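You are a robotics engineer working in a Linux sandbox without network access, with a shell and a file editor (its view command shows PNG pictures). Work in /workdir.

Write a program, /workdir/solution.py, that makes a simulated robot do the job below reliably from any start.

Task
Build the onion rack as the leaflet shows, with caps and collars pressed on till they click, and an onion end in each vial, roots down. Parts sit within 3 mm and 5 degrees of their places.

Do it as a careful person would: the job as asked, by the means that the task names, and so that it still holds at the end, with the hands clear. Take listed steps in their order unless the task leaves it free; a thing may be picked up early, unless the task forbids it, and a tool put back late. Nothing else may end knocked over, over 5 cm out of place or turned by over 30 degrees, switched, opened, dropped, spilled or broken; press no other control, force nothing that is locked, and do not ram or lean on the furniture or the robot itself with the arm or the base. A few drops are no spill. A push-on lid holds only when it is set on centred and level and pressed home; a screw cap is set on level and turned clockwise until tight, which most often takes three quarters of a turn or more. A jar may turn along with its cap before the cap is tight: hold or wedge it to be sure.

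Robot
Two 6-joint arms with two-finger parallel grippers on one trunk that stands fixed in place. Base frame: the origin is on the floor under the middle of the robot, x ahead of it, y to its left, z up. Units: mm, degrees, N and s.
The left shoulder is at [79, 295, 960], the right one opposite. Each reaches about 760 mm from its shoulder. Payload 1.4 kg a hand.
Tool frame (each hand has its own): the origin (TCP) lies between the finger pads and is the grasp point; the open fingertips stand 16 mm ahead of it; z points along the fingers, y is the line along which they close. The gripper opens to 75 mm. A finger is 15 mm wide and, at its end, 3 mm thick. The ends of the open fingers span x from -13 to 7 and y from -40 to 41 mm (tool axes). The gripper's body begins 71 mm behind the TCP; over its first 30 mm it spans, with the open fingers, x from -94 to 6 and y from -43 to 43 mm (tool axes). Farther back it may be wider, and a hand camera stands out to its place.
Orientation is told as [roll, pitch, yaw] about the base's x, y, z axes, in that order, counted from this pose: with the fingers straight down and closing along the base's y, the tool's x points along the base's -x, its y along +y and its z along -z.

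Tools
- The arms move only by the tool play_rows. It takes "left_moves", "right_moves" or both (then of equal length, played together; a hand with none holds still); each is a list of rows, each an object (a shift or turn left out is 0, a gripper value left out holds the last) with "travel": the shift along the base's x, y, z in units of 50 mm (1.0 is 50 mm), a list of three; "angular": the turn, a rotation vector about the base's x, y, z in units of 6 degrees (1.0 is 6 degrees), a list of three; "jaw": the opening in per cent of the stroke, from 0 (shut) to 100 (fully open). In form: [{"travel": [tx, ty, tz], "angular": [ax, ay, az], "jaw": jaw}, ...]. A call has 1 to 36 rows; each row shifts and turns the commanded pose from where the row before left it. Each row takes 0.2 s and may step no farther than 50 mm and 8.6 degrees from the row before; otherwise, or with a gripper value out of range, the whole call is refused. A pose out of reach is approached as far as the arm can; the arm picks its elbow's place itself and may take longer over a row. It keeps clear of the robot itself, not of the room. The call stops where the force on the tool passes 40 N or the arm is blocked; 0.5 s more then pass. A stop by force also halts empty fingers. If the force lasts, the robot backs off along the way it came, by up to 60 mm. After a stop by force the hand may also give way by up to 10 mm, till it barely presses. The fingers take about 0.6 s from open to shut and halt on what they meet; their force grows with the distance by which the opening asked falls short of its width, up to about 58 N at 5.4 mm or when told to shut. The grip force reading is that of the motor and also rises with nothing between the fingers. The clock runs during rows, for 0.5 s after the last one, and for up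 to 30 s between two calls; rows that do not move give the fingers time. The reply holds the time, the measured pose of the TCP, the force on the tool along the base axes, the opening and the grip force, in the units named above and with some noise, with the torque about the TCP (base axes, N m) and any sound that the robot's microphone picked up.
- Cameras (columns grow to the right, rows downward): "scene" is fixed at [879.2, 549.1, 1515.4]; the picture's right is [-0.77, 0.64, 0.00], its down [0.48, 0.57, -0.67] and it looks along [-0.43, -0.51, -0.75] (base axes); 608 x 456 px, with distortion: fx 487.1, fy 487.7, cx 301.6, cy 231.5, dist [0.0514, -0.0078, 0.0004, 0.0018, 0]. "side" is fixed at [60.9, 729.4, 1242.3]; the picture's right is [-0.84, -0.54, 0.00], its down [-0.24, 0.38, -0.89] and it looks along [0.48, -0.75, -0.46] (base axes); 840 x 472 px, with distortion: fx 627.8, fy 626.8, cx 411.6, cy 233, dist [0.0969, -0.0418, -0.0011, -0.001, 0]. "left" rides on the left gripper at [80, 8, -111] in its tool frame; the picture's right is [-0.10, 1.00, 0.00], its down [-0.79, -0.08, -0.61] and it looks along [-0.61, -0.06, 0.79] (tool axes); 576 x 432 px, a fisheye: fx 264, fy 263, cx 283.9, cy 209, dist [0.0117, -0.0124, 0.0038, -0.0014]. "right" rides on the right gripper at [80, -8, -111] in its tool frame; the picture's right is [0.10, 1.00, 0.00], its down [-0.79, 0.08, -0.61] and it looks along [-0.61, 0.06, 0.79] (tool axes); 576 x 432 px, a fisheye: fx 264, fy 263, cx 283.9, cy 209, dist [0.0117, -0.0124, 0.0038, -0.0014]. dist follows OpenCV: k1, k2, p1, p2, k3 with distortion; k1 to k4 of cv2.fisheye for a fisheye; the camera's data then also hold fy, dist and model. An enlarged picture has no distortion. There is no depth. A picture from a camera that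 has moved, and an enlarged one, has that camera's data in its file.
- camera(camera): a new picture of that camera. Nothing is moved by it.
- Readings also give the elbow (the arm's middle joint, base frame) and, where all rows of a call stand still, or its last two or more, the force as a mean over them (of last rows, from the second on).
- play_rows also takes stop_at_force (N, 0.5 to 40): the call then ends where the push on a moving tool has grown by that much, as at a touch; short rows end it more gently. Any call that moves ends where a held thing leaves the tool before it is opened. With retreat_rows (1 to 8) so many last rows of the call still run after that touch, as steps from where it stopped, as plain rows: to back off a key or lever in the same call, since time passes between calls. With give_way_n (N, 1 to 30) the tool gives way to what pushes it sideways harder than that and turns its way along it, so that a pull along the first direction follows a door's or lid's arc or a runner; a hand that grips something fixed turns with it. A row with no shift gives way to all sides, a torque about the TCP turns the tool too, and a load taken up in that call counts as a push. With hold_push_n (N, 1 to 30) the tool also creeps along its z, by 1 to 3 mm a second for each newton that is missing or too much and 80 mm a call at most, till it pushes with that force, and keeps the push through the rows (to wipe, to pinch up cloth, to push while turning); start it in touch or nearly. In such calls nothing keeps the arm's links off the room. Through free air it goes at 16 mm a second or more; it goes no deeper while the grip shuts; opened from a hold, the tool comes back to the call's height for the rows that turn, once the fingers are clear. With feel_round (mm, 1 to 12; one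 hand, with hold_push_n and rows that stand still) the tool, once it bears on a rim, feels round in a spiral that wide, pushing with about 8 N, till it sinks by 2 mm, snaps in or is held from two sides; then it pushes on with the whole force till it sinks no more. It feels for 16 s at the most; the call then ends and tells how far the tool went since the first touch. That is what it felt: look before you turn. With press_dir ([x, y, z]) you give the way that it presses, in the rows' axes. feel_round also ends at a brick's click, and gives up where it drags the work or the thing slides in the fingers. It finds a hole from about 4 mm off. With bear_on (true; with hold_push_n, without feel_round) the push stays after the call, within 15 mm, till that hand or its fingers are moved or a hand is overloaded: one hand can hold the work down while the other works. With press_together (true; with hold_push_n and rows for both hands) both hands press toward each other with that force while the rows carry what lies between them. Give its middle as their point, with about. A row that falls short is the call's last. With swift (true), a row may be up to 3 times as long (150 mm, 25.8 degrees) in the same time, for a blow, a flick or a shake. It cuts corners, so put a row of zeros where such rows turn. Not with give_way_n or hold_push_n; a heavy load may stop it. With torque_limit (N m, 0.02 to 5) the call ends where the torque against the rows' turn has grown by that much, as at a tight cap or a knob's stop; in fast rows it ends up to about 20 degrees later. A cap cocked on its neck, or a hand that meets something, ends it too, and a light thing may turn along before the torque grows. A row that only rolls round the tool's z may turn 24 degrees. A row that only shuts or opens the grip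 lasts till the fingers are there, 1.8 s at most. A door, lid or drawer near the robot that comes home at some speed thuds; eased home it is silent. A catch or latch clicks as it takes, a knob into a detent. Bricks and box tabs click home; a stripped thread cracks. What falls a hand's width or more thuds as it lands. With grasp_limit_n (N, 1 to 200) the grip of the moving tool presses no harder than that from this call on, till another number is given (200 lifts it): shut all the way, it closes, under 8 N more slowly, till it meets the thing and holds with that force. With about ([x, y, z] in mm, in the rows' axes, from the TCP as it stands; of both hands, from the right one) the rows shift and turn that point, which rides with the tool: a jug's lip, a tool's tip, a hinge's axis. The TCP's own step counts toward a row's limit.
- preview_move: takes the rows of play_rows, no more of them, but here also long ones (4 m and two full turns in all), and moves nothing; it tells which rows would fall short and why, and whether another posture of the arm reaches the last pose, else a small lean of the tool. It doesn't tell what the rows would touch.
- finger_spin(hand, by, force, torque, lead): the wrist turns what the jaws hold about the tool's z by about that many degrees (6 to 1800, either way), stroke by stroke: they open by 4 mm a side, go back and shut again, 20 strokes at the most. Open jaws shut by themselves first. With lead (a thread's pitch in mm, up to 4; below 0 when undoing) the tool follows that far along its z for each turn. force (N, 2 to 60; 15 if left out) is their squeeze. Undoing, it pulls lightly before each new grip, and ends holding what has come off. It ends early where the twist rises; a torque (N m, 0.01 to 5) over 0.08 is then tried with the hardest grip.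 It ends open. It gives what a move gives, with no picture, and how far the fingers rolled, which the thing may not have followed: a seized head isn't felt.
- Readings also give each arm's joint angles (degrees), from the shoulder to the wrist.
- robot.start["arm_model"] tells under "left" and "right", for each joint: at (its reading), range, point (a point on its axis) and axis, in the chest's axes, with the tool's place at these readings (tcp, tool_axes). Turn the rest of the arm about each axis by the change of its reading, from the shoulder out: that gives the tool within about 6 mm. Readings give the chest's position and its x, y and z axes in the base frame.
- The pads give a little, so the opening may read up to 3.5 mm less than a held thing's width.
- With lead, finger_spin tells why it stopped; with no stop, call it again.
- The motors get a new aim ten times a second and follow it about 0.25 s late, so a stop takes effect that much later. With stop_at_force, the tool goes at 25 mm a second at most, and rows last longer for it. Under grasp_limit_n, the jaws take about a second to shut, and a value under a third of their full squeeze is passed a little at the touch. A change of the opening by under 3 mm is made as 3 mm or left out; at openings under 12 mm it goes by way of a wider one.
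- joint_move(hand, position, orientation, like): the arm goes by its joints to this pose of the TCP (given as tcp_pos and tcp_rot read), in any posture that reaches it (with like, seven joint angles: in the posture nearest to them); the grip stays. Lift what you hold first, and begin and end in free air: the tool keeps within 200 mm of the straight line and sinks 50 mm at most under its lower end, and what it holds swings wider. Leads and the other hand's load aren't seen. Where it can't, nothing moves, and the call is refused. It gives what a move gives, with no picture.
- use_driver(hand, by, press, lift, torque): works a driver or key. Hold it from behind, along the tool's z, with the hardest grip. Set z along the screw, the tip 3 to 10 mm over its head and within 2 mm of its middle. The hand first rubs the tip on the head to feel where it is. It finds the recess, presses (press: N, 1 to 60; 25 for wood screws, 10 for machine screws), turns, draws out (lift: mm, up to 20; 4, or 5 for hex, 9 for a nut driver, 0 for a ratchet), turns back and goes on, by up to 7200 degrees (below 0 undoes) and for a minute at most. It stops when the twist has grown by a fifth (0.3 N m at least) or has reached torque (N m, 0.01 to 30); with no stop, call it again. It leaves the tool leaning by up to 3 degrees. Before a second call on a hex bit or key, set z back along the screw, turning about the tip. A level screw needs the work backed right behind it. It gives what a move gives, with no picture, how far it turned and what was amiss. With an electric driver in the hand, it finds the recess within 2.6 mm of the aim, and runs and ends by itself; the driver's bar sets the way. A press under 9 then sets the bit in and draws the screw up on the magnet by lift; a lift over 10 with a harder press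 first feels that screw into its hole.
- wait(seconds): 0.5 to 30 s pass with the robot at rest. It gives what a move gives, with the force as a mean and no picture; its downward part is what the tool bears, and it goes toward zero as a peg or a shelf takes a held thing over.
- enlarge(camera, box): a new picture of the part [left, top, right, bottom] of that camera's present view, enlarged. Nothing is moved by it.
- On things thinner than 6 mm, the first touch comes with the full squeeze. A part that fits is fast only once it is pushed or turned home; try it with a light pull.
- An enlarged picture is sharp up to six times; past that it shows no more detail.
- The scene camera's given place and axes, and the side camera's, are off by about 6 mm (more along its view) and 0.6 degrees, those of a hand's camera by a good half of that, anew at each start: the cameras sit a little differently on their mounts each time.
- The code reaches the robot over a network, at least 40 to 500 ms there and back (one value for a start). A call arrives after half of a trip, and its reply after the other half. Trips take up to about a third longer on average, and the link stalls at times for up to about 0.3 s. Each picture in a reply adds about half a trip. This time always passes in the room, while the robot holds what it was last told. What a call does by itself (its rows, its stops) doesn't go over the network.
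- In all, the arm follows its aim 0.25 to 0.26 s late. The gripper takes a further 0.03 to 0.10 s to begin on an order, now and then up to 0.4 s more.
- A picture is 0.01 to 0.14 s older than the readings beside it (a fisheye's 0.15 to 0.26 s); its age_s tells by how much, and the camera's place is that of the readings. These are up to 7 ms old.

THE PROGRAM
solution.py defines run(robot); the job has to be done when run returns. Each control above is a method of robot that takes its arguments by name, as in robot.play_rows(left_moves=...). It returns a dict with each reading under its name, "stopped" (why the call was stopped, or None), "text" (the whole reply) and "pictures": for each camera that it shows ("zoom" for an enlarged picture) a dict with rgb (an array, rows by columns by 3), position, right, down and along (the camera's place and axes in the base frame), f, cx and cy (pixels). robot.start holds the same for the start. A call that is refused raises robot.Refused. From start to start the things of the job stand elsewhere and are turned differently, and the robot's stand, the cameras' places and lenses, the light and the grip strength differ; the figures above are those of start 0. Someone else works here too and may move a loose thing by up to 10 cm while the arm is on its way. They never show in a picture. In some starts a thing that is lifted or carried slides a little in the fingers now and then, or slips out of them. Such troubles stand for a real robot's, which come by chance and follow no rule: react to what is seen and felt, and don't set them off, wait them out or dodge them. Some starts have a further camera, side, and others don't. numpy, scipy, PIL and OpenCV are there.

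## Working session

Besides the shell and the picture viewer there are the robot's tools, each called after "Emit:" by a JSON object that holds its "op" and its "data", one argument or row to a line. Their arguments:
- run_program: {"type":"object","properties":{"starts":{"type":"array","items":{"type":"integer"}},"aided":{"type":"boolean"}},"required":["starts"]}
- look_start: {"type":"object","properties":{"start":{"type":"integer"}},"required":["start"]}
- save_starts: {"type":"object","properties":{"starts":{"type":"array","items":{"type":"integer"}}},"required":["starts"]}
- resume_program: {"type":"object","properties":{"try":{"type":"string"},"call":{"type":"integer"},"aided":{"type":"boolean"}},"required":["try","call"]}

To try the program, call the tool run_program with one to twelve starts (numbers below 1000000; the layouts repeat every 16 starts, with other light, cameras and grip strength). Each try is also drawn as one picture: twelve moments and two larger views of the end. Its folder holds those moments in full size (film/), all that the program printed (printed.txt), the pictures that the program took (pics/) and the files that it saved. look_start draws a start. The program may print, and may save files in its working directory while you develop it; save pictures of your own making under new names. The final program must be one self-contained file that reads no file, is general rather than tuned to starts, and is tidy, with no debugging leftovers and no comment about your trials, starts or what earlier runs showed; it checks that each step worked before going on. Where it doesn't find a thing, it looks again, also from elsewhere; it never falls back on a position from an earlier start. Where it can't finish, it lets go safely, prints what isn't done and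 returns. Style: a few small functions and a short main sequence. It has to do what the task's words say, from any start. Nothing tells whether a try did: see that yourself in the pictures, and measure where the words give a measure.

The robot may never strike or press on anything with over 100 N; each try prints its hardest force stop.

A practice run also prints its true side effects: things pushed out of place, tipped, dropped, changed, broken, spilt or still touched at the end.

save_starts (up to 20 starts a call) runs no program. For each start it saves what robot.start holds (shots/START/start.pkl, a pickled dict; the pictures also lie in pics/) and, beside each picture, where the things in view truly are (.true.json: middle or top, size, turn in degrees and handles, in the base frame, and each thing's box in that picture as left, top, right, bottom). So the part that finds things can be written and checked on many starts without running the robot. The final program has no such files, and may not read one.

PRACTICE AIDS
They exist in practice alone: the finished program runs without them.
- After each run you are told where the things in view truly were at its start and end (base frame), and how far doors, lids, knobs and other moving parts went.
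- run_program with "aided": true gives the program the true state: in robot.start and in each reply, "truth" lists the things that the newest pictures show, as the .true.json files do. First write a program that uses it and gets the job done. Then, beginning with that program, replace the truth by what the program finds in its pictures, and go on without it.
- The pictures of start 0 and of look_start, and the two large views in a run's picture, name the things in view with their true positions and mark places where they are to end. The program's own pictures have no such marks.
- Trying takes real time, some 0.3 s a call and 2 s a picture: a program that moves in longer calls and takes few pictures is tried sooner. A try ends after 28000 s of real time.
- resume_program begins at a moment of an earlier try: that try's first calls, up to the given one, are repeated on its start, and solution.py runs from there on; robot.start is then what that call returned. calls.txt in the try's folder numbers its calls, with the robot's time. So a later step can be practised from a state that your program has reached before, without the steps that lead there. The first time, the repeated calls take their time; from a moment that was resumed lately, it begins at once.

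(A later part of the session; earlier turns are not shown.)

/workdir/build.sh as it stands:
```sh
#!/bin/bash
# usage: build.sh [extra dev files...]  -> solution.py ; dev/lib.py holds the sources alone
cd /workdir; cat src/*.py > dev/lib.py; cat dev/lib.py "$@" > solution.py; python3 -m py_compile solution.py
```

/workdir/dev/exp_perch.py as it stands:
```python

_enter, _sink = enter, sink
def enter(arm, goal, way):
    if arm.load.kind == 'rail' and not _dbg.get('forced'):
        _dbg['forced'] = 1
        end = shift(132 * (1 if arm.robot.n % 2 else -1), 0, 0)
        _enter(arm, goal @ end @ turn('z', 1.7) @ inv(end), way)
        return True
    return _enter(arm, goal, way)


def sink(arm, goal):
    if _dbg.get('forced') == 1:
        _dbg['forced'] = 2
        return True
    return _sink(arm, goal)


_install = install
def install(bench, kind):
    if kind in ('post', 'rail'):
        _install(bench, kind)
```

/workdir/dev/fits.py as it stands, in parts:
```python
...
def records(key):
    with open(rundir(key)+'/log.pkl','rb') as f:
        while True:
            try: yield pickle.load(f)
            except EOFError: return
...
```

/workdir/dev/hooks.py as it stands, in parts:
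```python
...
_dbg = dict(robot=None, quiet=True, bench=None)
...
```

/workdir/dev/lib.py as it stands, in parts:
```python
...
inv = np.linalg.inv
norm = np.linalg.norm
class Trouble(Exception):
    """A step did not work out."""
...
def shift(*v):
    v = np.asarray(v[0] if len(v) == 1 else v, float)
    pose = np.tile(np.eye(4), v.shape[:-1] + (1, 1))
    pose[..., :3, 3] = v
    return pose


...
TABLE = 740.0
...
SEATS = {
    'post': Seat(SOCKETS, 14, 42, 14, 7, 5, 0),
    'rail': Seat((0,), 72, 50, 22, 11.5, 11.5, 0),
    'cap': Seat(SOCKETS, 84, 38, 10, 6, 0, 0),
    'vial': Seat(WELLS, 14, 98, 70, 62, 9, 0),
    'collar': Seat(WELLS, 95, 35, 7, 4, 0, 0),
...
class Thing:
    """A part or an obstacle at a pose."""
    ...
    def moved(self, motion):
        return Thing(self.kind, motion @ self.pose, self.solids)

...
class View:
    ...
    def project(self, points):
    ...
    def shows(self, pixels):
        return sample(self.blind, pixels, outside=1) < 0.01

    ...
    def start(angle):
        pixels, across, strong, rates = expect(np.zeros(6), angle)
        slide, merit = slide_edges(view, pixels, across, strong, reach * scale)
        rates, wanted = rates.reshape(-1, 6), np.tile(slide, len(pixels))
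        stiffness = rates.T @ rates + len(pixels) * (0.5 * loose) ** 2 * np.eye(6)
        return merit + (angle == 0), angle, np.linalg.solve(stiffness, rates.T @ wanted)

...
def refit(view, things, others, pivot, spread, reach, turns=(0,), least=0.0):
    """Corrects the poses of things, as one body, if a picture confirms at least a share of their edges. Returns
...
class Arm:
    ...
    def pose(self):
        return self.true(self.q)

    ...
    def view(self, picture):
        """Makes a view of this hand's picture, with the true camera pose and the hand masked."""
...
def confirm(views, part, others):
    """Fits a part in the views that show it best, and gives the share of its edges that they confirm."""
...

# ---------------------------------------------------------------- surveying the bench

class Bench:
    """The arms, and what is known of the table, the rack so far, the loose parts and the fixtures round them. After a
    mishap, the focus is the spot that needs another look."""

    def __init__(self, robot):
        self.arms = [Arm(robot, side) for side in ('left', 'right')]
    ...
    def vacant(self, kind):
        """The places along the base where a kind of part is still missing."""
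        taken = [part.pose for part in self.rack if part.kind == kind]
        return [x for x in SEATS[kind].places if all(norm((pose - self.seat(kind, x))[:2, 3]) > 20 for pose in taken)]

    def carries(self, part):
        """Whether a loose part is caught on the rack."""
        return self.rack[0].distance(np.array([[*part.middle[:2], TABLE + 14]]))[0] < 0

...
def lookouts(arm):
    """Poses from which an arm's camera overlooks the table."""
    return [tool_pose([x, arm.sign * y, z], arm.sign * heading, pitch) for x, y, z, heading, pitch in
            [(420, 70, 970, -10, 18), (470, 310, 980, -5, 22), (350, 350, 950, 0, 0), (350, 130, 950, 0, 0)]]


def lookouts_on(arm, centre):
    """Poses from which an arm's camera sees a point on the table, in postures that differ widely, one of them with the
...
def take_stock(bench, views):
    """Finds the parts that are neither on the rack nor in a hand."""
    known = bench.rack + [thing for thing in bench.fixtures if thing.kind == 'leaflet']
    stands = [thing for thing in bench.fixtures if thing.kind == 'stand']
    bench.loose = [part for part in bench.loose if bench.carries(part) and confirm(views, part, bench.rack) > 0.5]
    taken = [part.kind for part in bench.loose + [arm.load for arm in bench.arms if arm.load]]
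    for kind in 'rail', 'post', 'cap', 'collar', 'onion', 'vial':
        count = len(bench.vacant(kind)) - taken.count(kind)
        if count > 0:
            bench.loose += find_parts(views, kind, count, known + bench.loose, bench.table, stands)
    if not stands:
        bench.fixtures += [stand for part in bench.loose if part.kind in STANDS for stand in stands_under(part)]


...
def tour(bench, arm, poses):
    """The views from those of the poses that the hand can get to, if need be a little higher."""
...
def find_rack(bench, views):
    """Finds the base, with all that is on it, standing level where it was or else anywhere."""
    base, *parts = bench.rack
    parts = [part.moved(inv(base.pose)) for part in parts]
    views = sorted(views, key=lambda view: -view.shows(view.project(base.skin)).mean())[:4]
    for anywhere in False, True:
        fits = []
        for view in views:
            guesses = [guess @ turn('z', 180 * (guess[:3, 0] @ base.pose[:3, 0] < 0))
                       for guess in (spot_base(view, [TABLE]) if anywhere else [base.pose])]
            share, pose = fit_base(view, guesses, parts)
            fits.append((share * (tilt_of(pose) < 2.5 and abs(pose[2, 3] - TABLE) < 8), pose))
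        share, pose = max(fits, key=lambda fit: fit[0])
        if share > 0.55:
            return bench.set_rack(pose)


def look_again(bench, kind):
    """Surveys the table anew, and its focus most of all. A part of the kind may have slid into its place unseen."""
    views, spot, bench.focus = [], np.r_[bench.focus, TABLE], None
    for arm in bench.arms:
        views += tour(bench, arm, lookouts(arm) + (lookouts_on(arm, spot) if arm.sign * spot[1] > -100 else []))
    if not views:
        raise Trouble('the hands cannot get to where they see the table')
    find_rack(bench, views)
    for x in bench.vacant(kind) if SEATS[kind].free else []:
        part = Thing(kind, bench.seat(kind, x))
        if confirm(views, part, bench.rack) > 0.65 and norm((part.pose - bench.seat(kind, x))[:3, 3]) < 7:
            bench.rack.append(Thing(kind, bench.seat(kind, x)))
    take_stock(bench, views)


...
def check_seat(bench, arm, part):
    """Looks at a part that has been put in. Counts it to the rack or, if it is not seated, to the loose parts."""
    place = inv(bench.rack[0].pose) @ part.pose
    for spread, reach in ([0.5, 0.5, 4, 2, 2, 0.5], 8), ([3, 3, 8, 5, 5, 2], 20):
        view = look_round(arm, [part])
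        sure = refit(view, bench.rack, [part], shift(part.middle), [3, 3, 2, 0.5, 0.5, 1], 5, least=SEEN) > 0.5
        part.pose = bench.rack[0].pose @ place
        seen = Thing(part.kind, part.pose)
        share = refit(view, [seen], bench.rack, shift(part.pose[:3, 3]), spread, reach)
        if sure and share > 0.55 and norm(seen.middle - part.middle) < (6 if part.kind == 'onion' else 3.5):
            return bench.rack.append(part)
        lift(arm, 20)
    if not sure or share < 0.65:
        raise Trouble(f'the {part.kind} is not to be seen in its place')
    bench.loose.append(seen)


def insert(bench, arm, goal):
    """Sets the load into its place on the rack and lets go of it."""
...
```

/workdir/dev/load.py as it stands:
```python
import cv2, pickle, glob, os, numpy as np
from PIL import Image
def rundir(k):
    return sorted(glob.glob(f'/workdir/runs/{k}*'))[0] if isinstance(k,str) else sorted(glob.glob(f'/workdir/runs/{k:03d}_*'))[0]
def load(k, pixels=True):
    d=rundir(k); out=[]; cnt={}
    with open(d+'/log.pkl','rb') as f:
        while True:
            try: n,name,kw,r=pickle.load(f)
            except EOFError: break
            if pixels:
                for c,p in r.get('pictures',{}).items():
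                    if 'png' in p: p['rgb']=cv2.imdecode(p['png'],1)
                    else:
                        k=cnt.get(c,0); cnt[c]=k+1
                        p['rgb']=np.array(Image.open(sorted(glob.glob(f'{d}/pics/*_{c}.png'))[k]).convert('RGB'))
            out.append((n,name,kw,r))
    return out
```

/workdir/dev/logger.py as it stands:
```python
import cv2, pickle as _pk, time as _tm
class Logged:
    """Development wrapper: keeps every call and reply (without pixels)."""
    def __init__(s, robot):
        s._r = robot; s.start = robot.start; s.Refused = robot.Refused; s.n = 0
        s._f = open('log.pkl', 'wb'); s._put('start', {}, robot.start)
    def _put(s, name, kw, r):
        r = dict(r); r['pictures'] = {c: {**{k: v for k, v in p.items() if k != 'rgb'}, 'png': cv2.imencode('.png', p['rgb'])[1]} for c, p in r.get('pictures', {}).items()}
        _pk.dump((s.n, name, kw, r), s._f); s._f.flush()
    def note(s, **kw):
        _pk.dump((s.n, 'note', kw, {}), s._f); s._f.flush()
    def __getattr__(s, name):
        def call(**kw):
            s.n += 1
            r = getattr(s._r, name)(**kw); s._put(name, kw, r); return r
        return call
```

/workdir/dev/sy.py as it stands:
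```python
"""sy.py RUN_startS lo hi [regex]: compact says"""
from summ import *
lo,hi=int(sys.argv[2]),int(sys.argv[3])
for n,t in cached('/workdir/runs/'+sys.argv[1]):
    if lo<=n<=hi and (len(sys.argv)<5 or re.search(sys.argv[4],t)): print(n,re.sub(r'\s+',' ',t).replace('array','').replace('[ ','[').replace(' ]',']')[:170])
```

```bash
cd /workdir; python - <<'EOF'
p='src/7_survey.py'; s=open(p).read()
s=s.replace('''    """Finds the parts that are neither on the rack nor in a hand."""
''','''    """Finds the parts that are on the table."""
''')
s=s.replace('''    bench.loose = [part for part in bench.loose if bench.carries(part) and confirm(views, part, bench.rack) > 0.5]
''','')
s=s.replace('''    parts = [part.moved(inv(base.pose)) for part in parts]
    views = sorted(views, key=lambda view: -view.shows(view.project(base.skin)).mean())[:4]
''','''    parts = [part.moved(inv(base.pose)) for part in parts]
''')
old=s[s.index('def look_again'):]
new='''def find_on_rack(bench, views, kind):
    """Finds the parts of a kind that have slid into their places unseen, and the rail if it is caught on a peg."""
    for x in bench.vacant(kind) if SEATS[kind].free else []:
        seat = bench.seat(kind, x)
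        part = Thing(kind, seat)
        fitted = kind == 'rail' and any(refit(view, [part], bench.rack, seat, *ASKEW, 0.7) >= 0.7 for view in views[:3])
        if confirm(views, part, bench.rack) > 0.65 and norm((part.pose - seat)[:3, 3]) < 7:
            bench.rack.append(Thing(kind, seat))
        elif fitted:
            bench.loose.append(part)


def look_again(bench, kind):
    """Surveys the table anew, and its focus most of all."""
    views, spot, bench.focus = [], np.r_[bench.focus, TABLE], None
    for arm in bench.arms:
        views += tour(bench, arm, lookouts(arm) + (lookouts_on(arm, spot) if arm.sign * spot[1] > -100 else []))
    if not views:
        raise Trouble('the hands cannot get to where they see the table')
    views.sort(key=lambda view: -view.shows(view.project(bench.rack[0].skin)).mean())
    bench.loose = []
    find_rack(bench, views[:4])
    find_on_rack(bench, views, kind)
    take_stock(bench, views)
'''
s=s.replace(old,new)
s=s.replace('''# ---------------------------------------------------------------- surveying the bench

''','''# ---------------------------------------------------------------- surveying the bench

# The spread, reach and turns with which to fit a part that may be caught askew over its seat.
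ASKEW = [4, 4, 8, 5, 5, 2], 20, range(-6, 7, 2)


''')
open(p,'w').write(s)
p='src/8_handle.py'; s=open(p).read()
s=s.replace("    for spread, reach in ([0.5, 0.5, 4, 2, 2, 0.5], 8), ([3, 3, 8, 5, 5, 2], 20):\n","    for search in ([0.5, 0.5, 4, 2, 2, 0.5], 8), ASKEW:\n")
s=s.replace("shift(part.pose[:3, 3]), spread, reach)\n        if sure","shift(part.pose[:3, 3]), *search)\n        if sure")
open(p,'w').write(s)
EOF
sed -n '/^def find_rack/,$p' src/7_survey.py; sed -n '/^def check_seat/,/^def insert/p' src/8_handle.py; cat > dev/exp_perch2.py <<'EOF'

_check = check_seat
def check_seat(bench, arm, part):
    if _dbg.get('forced') == 2 and arm.robot.start['right_tcp_pos'][0] * 10 % 2 < 1.5:
        _dbg['forced'] = 3
        raise Trouble('forced')
    return _check(bench, arm, part)
EOF
./build.sh dev/logger.py dev/hooks.py; awk 'length>120' dev/lib.py
```

```text
def find_rack(bench, views):
    """Finds the base, with all that is on it, standing level where it was or else anywhere."""
    base, *parts = bench.rack
    parts = [part.moved(inv(base.pose)) for part in parts]
    for anywhere in False, True:
        fits = []
        for view in views:
            guesses = [guess @ turn('z', 180 * (guess[:3, 0] @ base.pose[:3, 0] < 0))
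                       for guess in (spot_base(view, [TABLE]) if anywhere else [base.pose])]
            share, pose = fit_base(view, guesses, parts)
            fits.append((share * (tilt_of(pose) < 2.5 and abs(pose[2, 3] - TABLE) < 8), pose))
        share, pose = max(fits, key=lambda fit: fit[0])
        if share > 0.55:
            return bench.set_rack(pose)


def find_on_rack(bench, views, kind):
    """Finds the parts of a kind that have slid into their places unseen, and the rail if it is caught on a peg."""
    for x in bench.vacant(kind) if SEATS[kind].free else []:
        seat = bench.seat(kind, x)
        part = Thing(kind, seat)
        fitted = kind == 'rail' and any(refit(view, [part], bench.rack, seat, *ASKEW, 0.7) >= 0.7 for view in views[:3])
        if confirm(views, part, bench.rack) > 0.65 and norm((part.pose - seat)[:3, 3]) < 7:
            bench.rack.append(Thing(kind, seat))
        elif fitted:
            bench.loose.append(part)


def look_again(bench, kind):
    """Surveys the table anew, and its focus most of all."""
    views, spot, bench.focus = [], np.r_[bench.focus, TABLE], None
    for arm in bench.arms:
        views += tour(bench, arm, lookouts(arm) + (lookouts_on(arm, spot) if arm.sign * spot[1] > -100 else []))
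    if not views:
        raise Trouble('the hands cannot get to where they see the table')
    views.sort(key=lambda view: -view.shows(view.project(bench.rack[0].skin)).mean())
    bench.loose = []
    find_rack(bench, views[:4])
    find_on_rack(bench, views, kind)
    take_stock(bench, views)
def check_seat(bench, arm, part):
    """Looks at a part that has been put in. Counts it to the rack or, if it is not seated, to the loose parts."""
    place = inv(bench.rack[0].pose) @ part.pose
    for search in ([0.5, 0.5, 4, 2, 2, 0.5], 8), ASKEW:
        view = look_round(arm, [part])
        sure = refit(view, bench.rack, [part], shift(part.middle), [3, 3, 2, 0.5, 0.5, 1], 5, least=SEEN) > 0.5
        part.pose = bench.rack[0].pose @ place
        seen = Thing(part.kind, part.pose)
        share = refit(view, [seen], bench.rack, shift(part.pose[:3, 3]), *search)
        if sure and share > 0.55 and norm(seen.middle - part.middle) < (6 if part.kind == 'onion' else 3.5):
            return bench.rack.append(part)
        lift(arm, 20)
    if not sure or share < 0.65:
        raise Trouble(f'the {part.kind} is not to be seen in its place')
    bench.loose.append(seen)


def insert(bench, arm, goal):
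```

```bash
cd /workdir; cat > dev/exp_perch2.py <<'EOF'

_check = check_seat
def check_seat(bench, arm, part):
    if _dbg.get('forced') == 2:
        _dbg['forced'] = 3
        raise Trouble('forced')
    return _check(bench, arm, part)
EOF
./build.sh dev/logger.py dev/hooks.py dev/exp_perch.py dev/exp_perch2.py; python -c "import ast;ast.parse(open('solution.py').read())"
```

```text
(no output)
```

Emit:
{"op": "run_program", "data": {
  "starts": [119,111,106],
  "aided": true
}}

```text
start 119: the program ran to its end; ended at 318 s after 184 calls; force stops 0; side effects: none; picture: runs/031_start119/film.png
truly, at the start (base frame, mm): slate base middle [459.0, 18.0, 754.0], turned -100.0 degrees; square post middle [303.0, 427.0, 780.0], turned 152.0 degrees; square post middle [408.0, 214.0, 780.0], turned -46.0 degrees; vial rail middle [589.0, 1.0, 758.0], turned -83.0 degrees; growing vial middle [350.0, 266.0, 784.0], turned -59.0 degrees; green onion end middle [538.0, -209.0, 759.0], turned -90.0 degrees; growing vial middle [427.0, 294.0, 784.0], turned -64.0 degrees; green onion end middle [538.0, -249.0, 759.0], turned -90.0 degrees; growing vial middle [489.0, 414.0, 784.0], turned -113.0 degrees; green onion end middle [538.0, -289.0, 759.0], turned -90.0 degrees; growing vial middle [636.0, 208.0, 784.0], turned 46.0 degrees; green onion end middle [538.0, -329.0, 759.0], turned -90.0 degrees; post cap middle [554.0, 214.0, 749.0], turned 92.0 degrees; post cap middle [705.0, 283.0, 749.0], turned 160.0 degrees; vial collar middle [387.0, -403.0, 749.0], turned -17.0 degrees; vial collar middle [366.0, -263.0, 749.0], turned -101.0 degrees
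truly, at the end (base frame, mm): slate base middle [459.0, 18.0, 754.0], turned -100.0 degrees; square post middle [436.0, -112.0, 794.0], turned 170.0 degrees; square post middle [481.0, 148.0, 794.0], turned -10.0 degrees; vial rail middle [459.0, 18.0, 818.0], turned -100.0 degrees; growing vial middle [350.0, 266.0, 784.0], turned -59.0 degrees; green onion end middle [538.0, -209.0, 759.0], turned -90.0 degrees; growing vial middle [427.0, 294.0, 784.0], turned -64.0 degrees; green onion end middle [538.0, -249.0, 759.0], turned -90.0 degrees; growing vial middle [489.0, 414.0, 784.0], turned -113.0 degrees; green onion end middle [538.0, -289.0, 759.0], turned -90.0 degrees; growing vial middle [636.0, 208.0, 784.0], turned 46.0 degrees; green onion end middle [538.0, -329.0, 759.0], turned -90.0 degrees; post cap middle [554.0, 214.0, 749.0], turned 92.0 degrees; post cap middle [705.0, 283.0, 749.0], turned 160.0 degrees; vial collar middle [387.0, -403.0, 749.0], turned -17.0 degrees; vial collar middle [366.0, -263.0, 749.0], turned -101.0 degrees
Looking again: forced.
The rack is built.

start 111: the program ran to its end; ended at 339 s after 173 calls; force stops 0; side effects: none; picture: runs/031_start111/film.png
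truly, at the start (base frame, mm): slate base middle [449.0, -111.0, 754.0], turned 77.0 degrees; square post middle [351.0, 92.0, 780.0], turned 55.0 degrees; square post middle [615.0, 200.0, 780.0], turned 76.0 degrees; vial rail middle [625.0, -96.0, 758.0], turned -92.0 degrees; growing vial middle [360.0, 248.0, 784.0], turned 162.0 degrees; green onion end middle [541.0, -391.0, 759.0], turned -79.0 degrees; growing vial middle [393.0, 183.0, 784.0], turned -104.0 degrees; green onion end middle [549.0, -430.0, 759.0], turned -79.0 degrees; growing vial middle [516.0, 233.0, 784.0], turned -60.0 degrees; green onion end middle [557.0, -469.0, 759.0], turned -79.0 degrees; growing vial middle [464.0, 146.0, 784.0], turned -70.0 degrees; green onion end middle [565.0, -509.0, 759.0], turned -79.0 degrees; post cap middle [630.0, 108.0, 749.0], turned 34.0 degrees; post cap middle [560.0, 70.0, 749.0], turned 113.0 degrees; vial collar middle [419.0, -535.0, 749.0], turned 55.0 degrees; vial collar middle [365.0, -369.0, 749.0], turned -68.0 degrees
truly, at the end (base frame, mm): slate base middle [449.0, -111.0, 754.0], turned 77.0 degrees; square post middle [419.0, -240.0, 794.0], turned -13.0 degrees; square post middle [478.0, 17.0, 794.0], turned 77.0 degrees; vial rail middle [449.0, -111.0, 818.0], turned -103.0 degrees; growing vial middle [360.0, 248.0, 784.0], turned 162.0 degrees; green onion end middle [541.0, -391.0, 759.0], turned -79.0 degrees; growing vial middle [393.0, 183.0, 784.0], turned -104.0 degrees; green onion end middle [549.0, -430.0, 759.0], turned -79.0 degrees; growing vial middle [516.0, 233.0, 784.0], turned -60.0 degrees; green onion end middle [557.0, -469.0, 759.0], turned -79.0 degrees; growing vial middle [464.0, 146.0,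 784.0], turned -70.0 degrees; green onion end middle [565.0, -509.0, 759.0], turned -79.0 degrees; post cap middle [630.0, 108.0, 749.0], turned 34.0 degrees; post cap middle [560.0, 70.0, 749.0], turned 113.0 degrees; vial collar middle [419.0, -535.0, 749.0], turned 55.0 degrees; vial collar middle [365.0, -369.0, 749.0], turned -68.0 degrees
Looking again: forced.
The rack is built.

start 106: the program ran to its end; ended at 890 s after 410 calls; force stops 0; side effects: none; picture: runs/031_start106/film.png
truly, at the start (base frame, mm): slate base middle [451.0, -95.0, 754.0], turned -83.0 degrees; square post middle [292.0, 75.0, 780.0], turned 53.0 degrees; square post middle [559.0, 318.0, 780.0], turned -117.0 degrees; vial rail middle [567.0, -69.0, 758.0], turned -88.0 degrees; growing vial middle [306.0, 292.0, 784.0], turned -32.0 degrees; green onion end middle [433.0, -353.0, 759.0], turned -83.0 degrees; growing vial middle [348.0, 100.0, 784.0], turned -55.0 degrees; green onion end middle [438.0, -392.0, 759.0], turned -83.0 degrees; growing vial middle [519.0, 263.0, 784.0], turned 27.0 degrees; green onion end middle [444.0, -432.0, 759.0], turned -83.0 degrees; growing vial middle [429.0, 157.0, 784.0], turned -22.0 degrees; green onion end middle [449.0, -472.0, 759.0], turned -83.0 degrees; post cap middle [467.0, 104.0, 749.0], turned -8.0 degrees; post cap middle [597.0, 206.0, 749.0], turned 153.0 degrees; vial collar middle [319.0, -383.0, 749.0], turned -90.0 degrees; vial collar middle [272.0, -44.0, 749.0], turned -106.0 degrees
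truly, at the end (base frame, mm): slate base middle [451.0, -95.0, 754.0], turned -83.0 degrees; square post middle [495.0, -222.0, 781.0], turned 7.0 degrees; square post middle [433.0, 34.0, 795.0], turned -83.0 degrees; vial rail middle [424.0, -98.0, 799.0], turned -93.0 degrees; growing vial middle [306.0, 292.0, 784.0], turned -32.0 degrees; green onion end middle [433.0, -353.0, 759.0], turned -83.0 degrees; growing vial middle [348.0, 100.0, 784.0], turned -55.0 degrees; green onion end middle [438.0, -392.0, 759.0], turned -83.0 degrees; growing vial middle [519.0, 263.0, 784.0], turned 27.0 degrees; green onion end middle [444.0, -432.0, 759.0], turned -83.0 degrees; growing vial middle [429.0, 157.0, 784.0], turned -22.0 degrees; green onion end middle [449.0, -472.0, 759.0], turned -83.0 degrees; post cap middle [467.0, 104.0, 749.0], turned -8.0 degrees; post cap middle [597.0, 206.0, 749.0], turned 153.0 degrees; vial collar middle [319.0, -383.0, 749.0], turned -90.0 degrees; vial collar middle [272.0, -44.0, 749.0], turned -106.0 degrees
Looking again: forced.
Looking again: the rail is not to be seen in its place.
Looking again: no loose rail is to be seen.
Looking again: no loose rail is to be seen.
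Looking again: no loose rail is to be seen.
Looking again: no loose rail is to be seen.
Looking again: no loose rail is to be seen.
Looking again: no loose rail is to be seen.
Looking again: no loose rail is to be seen.
Not done, because not every rail could be put in. Still to be put in: 1 x rail, 2 x cap, 4 x vial, 4 x collar, 4 x onion.
```

```bash
cd /workdir/dev; export OMP_NUM_THREADS=1 OPENBLAS_NUM_THREADS=1; python sy.py 031_start106 103 200 | cut -c1-200; python - <<'EOF'
import sys; sys.path.insert(0,'.')
from dbg import *
from fits import records
last=None
for n,name,kw,r in records('031_start106'):
    if 115<=n<=180 and name=='play_rows':
        t=[(x['name'][-4:],x['centre'],x['yaw'],x['tilt']) for x in r.get('truth',[]) if 'rail' in x['name'] or x['name']=='square post']
        side='left' if 'left_moves' in kw else 'right'
        if t!=last and (n<125 or n>145): print(n,side,r[side+'_finger_gap'],t)
        last=t
    if n>180: break
EOF
```

```text
103  CHECK post 0.79 [-0.2 -0. 0.8 0.1 -0.7 0.1] true (([0.1, -0. , 0.]), 0) calls 1 ok
103 PLAN rail right final [573 -67 757] -> [458 -92 812] cost 1.1 pitch 21>21 hold [0. 5.2 14.5] t=148 cpu 0
112  picked: moved [-0. 0.3 -1.3] share 0.92 gap 27.0 load [3.3 -0. 2.5] true (([3.4, 1.4, 1.3]), 1)
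114  sight load 0.83 [-3. -0.1 -0.8 -0.1 0.3 0.] rack 0.82 [-0.7 -0.4 0.8] tilt 0 true (([0. , 0.5, -0.5]), 0)
116  sight load 0.83 [-0. 0. 0. 0. -0. -0.] rack 0.83 [-0.5 0.2 -1.] tilt 0 true (([-0.4, 0.8, -0.2]), 1)
119  enter False h 18.3 [1.7 3.5 15.6 1. -0.4 0.1] F [-1.2, -1.4, 6.0] gap 26.4 clicks 0 true (([0.9, 4.6, 16.]), 3)
122 TROUBLE forced
164 STOCK 7s base [458.4 -92.9 754.] [0.33, 0.56, 0.56, 0.6] rack 3 rail[454, -93] cap[474, 106] cap[602, 209] collar[321, -178] collar[277, -44] collar[328, -382] collar[328
164 PLAN rail right final [454 -93 828] -> [458 -92 812] cost 1.9 pitch -0>0 hold [0. 4. 15.8] t=310 cpu 0
172  picked: moved [-0.2 0. 0.1] share 0.92 gap 29.6 load [-0.5 0. -0.7] true (([0.6, -0.1, 0.]), 13)
174  sight load 0.84 [1.5 -0.1 -0.6 0.5 12.3 -0.] rack 0.70 [-1.1 -0.1 -0.5] tilt 12 true (([0.4, 0.3, 0.4]), 11)
176  sight load 0.85 [0. -0.1 0. -0. 0.3 -0.] rack 0.77 [1.1 0.4 0.9] tilt 2 true (([0.3, 0.8, -0.2]), 2)
179  enter True h 9.0 [-2.7 -1.4 8.4 -0.2 0.3 0.1] F [0.3, 0.6, 1.2] gap 29.3 clicks 0 true (([-2., -1., 9.]), 1)
180  sink True h 0.5 [-1.7 -1.3 -0.1 -0.2 0.1 0.1] F [-5.7, -2.9, 0.5] gap 29.3 clicks 0 true (([-1., -0., 1.]), 0)
187 TROUBLE the rail is not to be seen in its place
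187  CHECK rail 0.32 [-10.3 0.2 -16.1 1.7 1.6 1.7] true (([-27. , -3.3, -18.9]), 10) calls 4 REJECTED
115 right 27.0 [('post', [468.0, -225.0, 794.0], 7.0, 0), ('post', [435.0, 36.0, 794.0], -83.0, 0), ('rail', [452.0, -93.0, 861.0], -83.0, 1)]
117 right 26.7 [('post', [468.0, -225.0, 794.0], 7.0, 0), ('post', [435.0, 36.0, 794.0], -83.0, 0), ('rail', [447.0, -94.0, 848.0], -81.0, 0)]
118 right 26.7 [('post', [468.0, -225.0, 794.0], 7.0, 0), ('post', [435.0, 36.0, 794.0], -83.0, 0), ('rail', [446.0, -94.0, 845.0], -81.0, 0)]
119 right 26.4 [('post', [468.0, -223.0, 795.0], 7.0, 4), ('post', [435.0, 36.0, 794.0], -83.0, 1), ('rail', [448.0, -91.0, 834.0], -81.0, 3)]
120 right 26.4 [('post', [468.0, -223.0, 795.0], 7.0, 4), ('post', [435.0, 36.0, 794.0], -83.0, 1), ('rail', [449.0, -91.0, 834.0], -81.0, 3)]
121 right 50.5 [('post', [467.0, -226.0, 794.0], 7.0, 1), ('post', [435.0, 36.0, 794.0], -83.0, 0), ('rail', [448.0, -96.0, 830.0], -82.0, 5)]
171 right 29.6 [('post', [471.0, -225.0, 795.0], 7.0, 6), ('post', [435.0, 36.0, 794.0], -83.0, 0), ('rail', [452.0, -95.0, 831.0], -81.0, 12)]
172 right 29.6 [('post', [469.0, -225.0, 807.0], 6.0, 6), ('post', [435.0, 36.0, 794.0], -83.0, 0), ('rail', [451.0, -95.0, 849.0], -81.0, 13)]
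173 right 29.6 [('post', [496.0, -222.0, 781.0], 8.0, 90), ('post', [435.0, 36.0, 794.0], -83.0, 0), ('rail', [453.0, -94.0, 877.0], -83.0, 11)]
175 right 29.3 [('post', [496.0, -222.0, 781.0], 8.0, 90), ('post', [435.0, 36.0, 794.0], -83.0, 0), ('rail', [448.0, -96.0, 850.0], -83.0, 2)]
177 right 29.3 [('post', [496.0, -222.0, 781.0], 8.0, 90), ('post', [435.0, 36.0, 794.0], -83.0, 0), ('rail', [451.0, -94.0, 849.0], -83.0, 0)]
178 right 29.3 [('post', [496.0, -222.0, 781.0], 8.0, 90), ('post', [435.0, 36.0, 794.0], -83.0, 0), ('rail', [451.0, -94.0, 844.0], -83.0, 0)]
179 right 29.3 [('post', [496.0, -222.0, 781.0], 7.0, 90), ('post', [433.0, 36.0, 794.0], -83.0, 3), ('rail', [449.0, -96.0, 827.0], -83.0, 1)]
180 right 29.3 [('post', [496.0, -222.0, 781.0], 7.0, 90), ('post', [434.0, 36.0, 794.0], -83.0, 2), ('rail', [450.0, -95.0, 819.0], -83.0, 0)]
```

```bash
cd /workdir; ./build.sh dev/logger.py dev/hooks.py; cp -r src old/src_j; grep -c forced solution.py
```

```text
0
```

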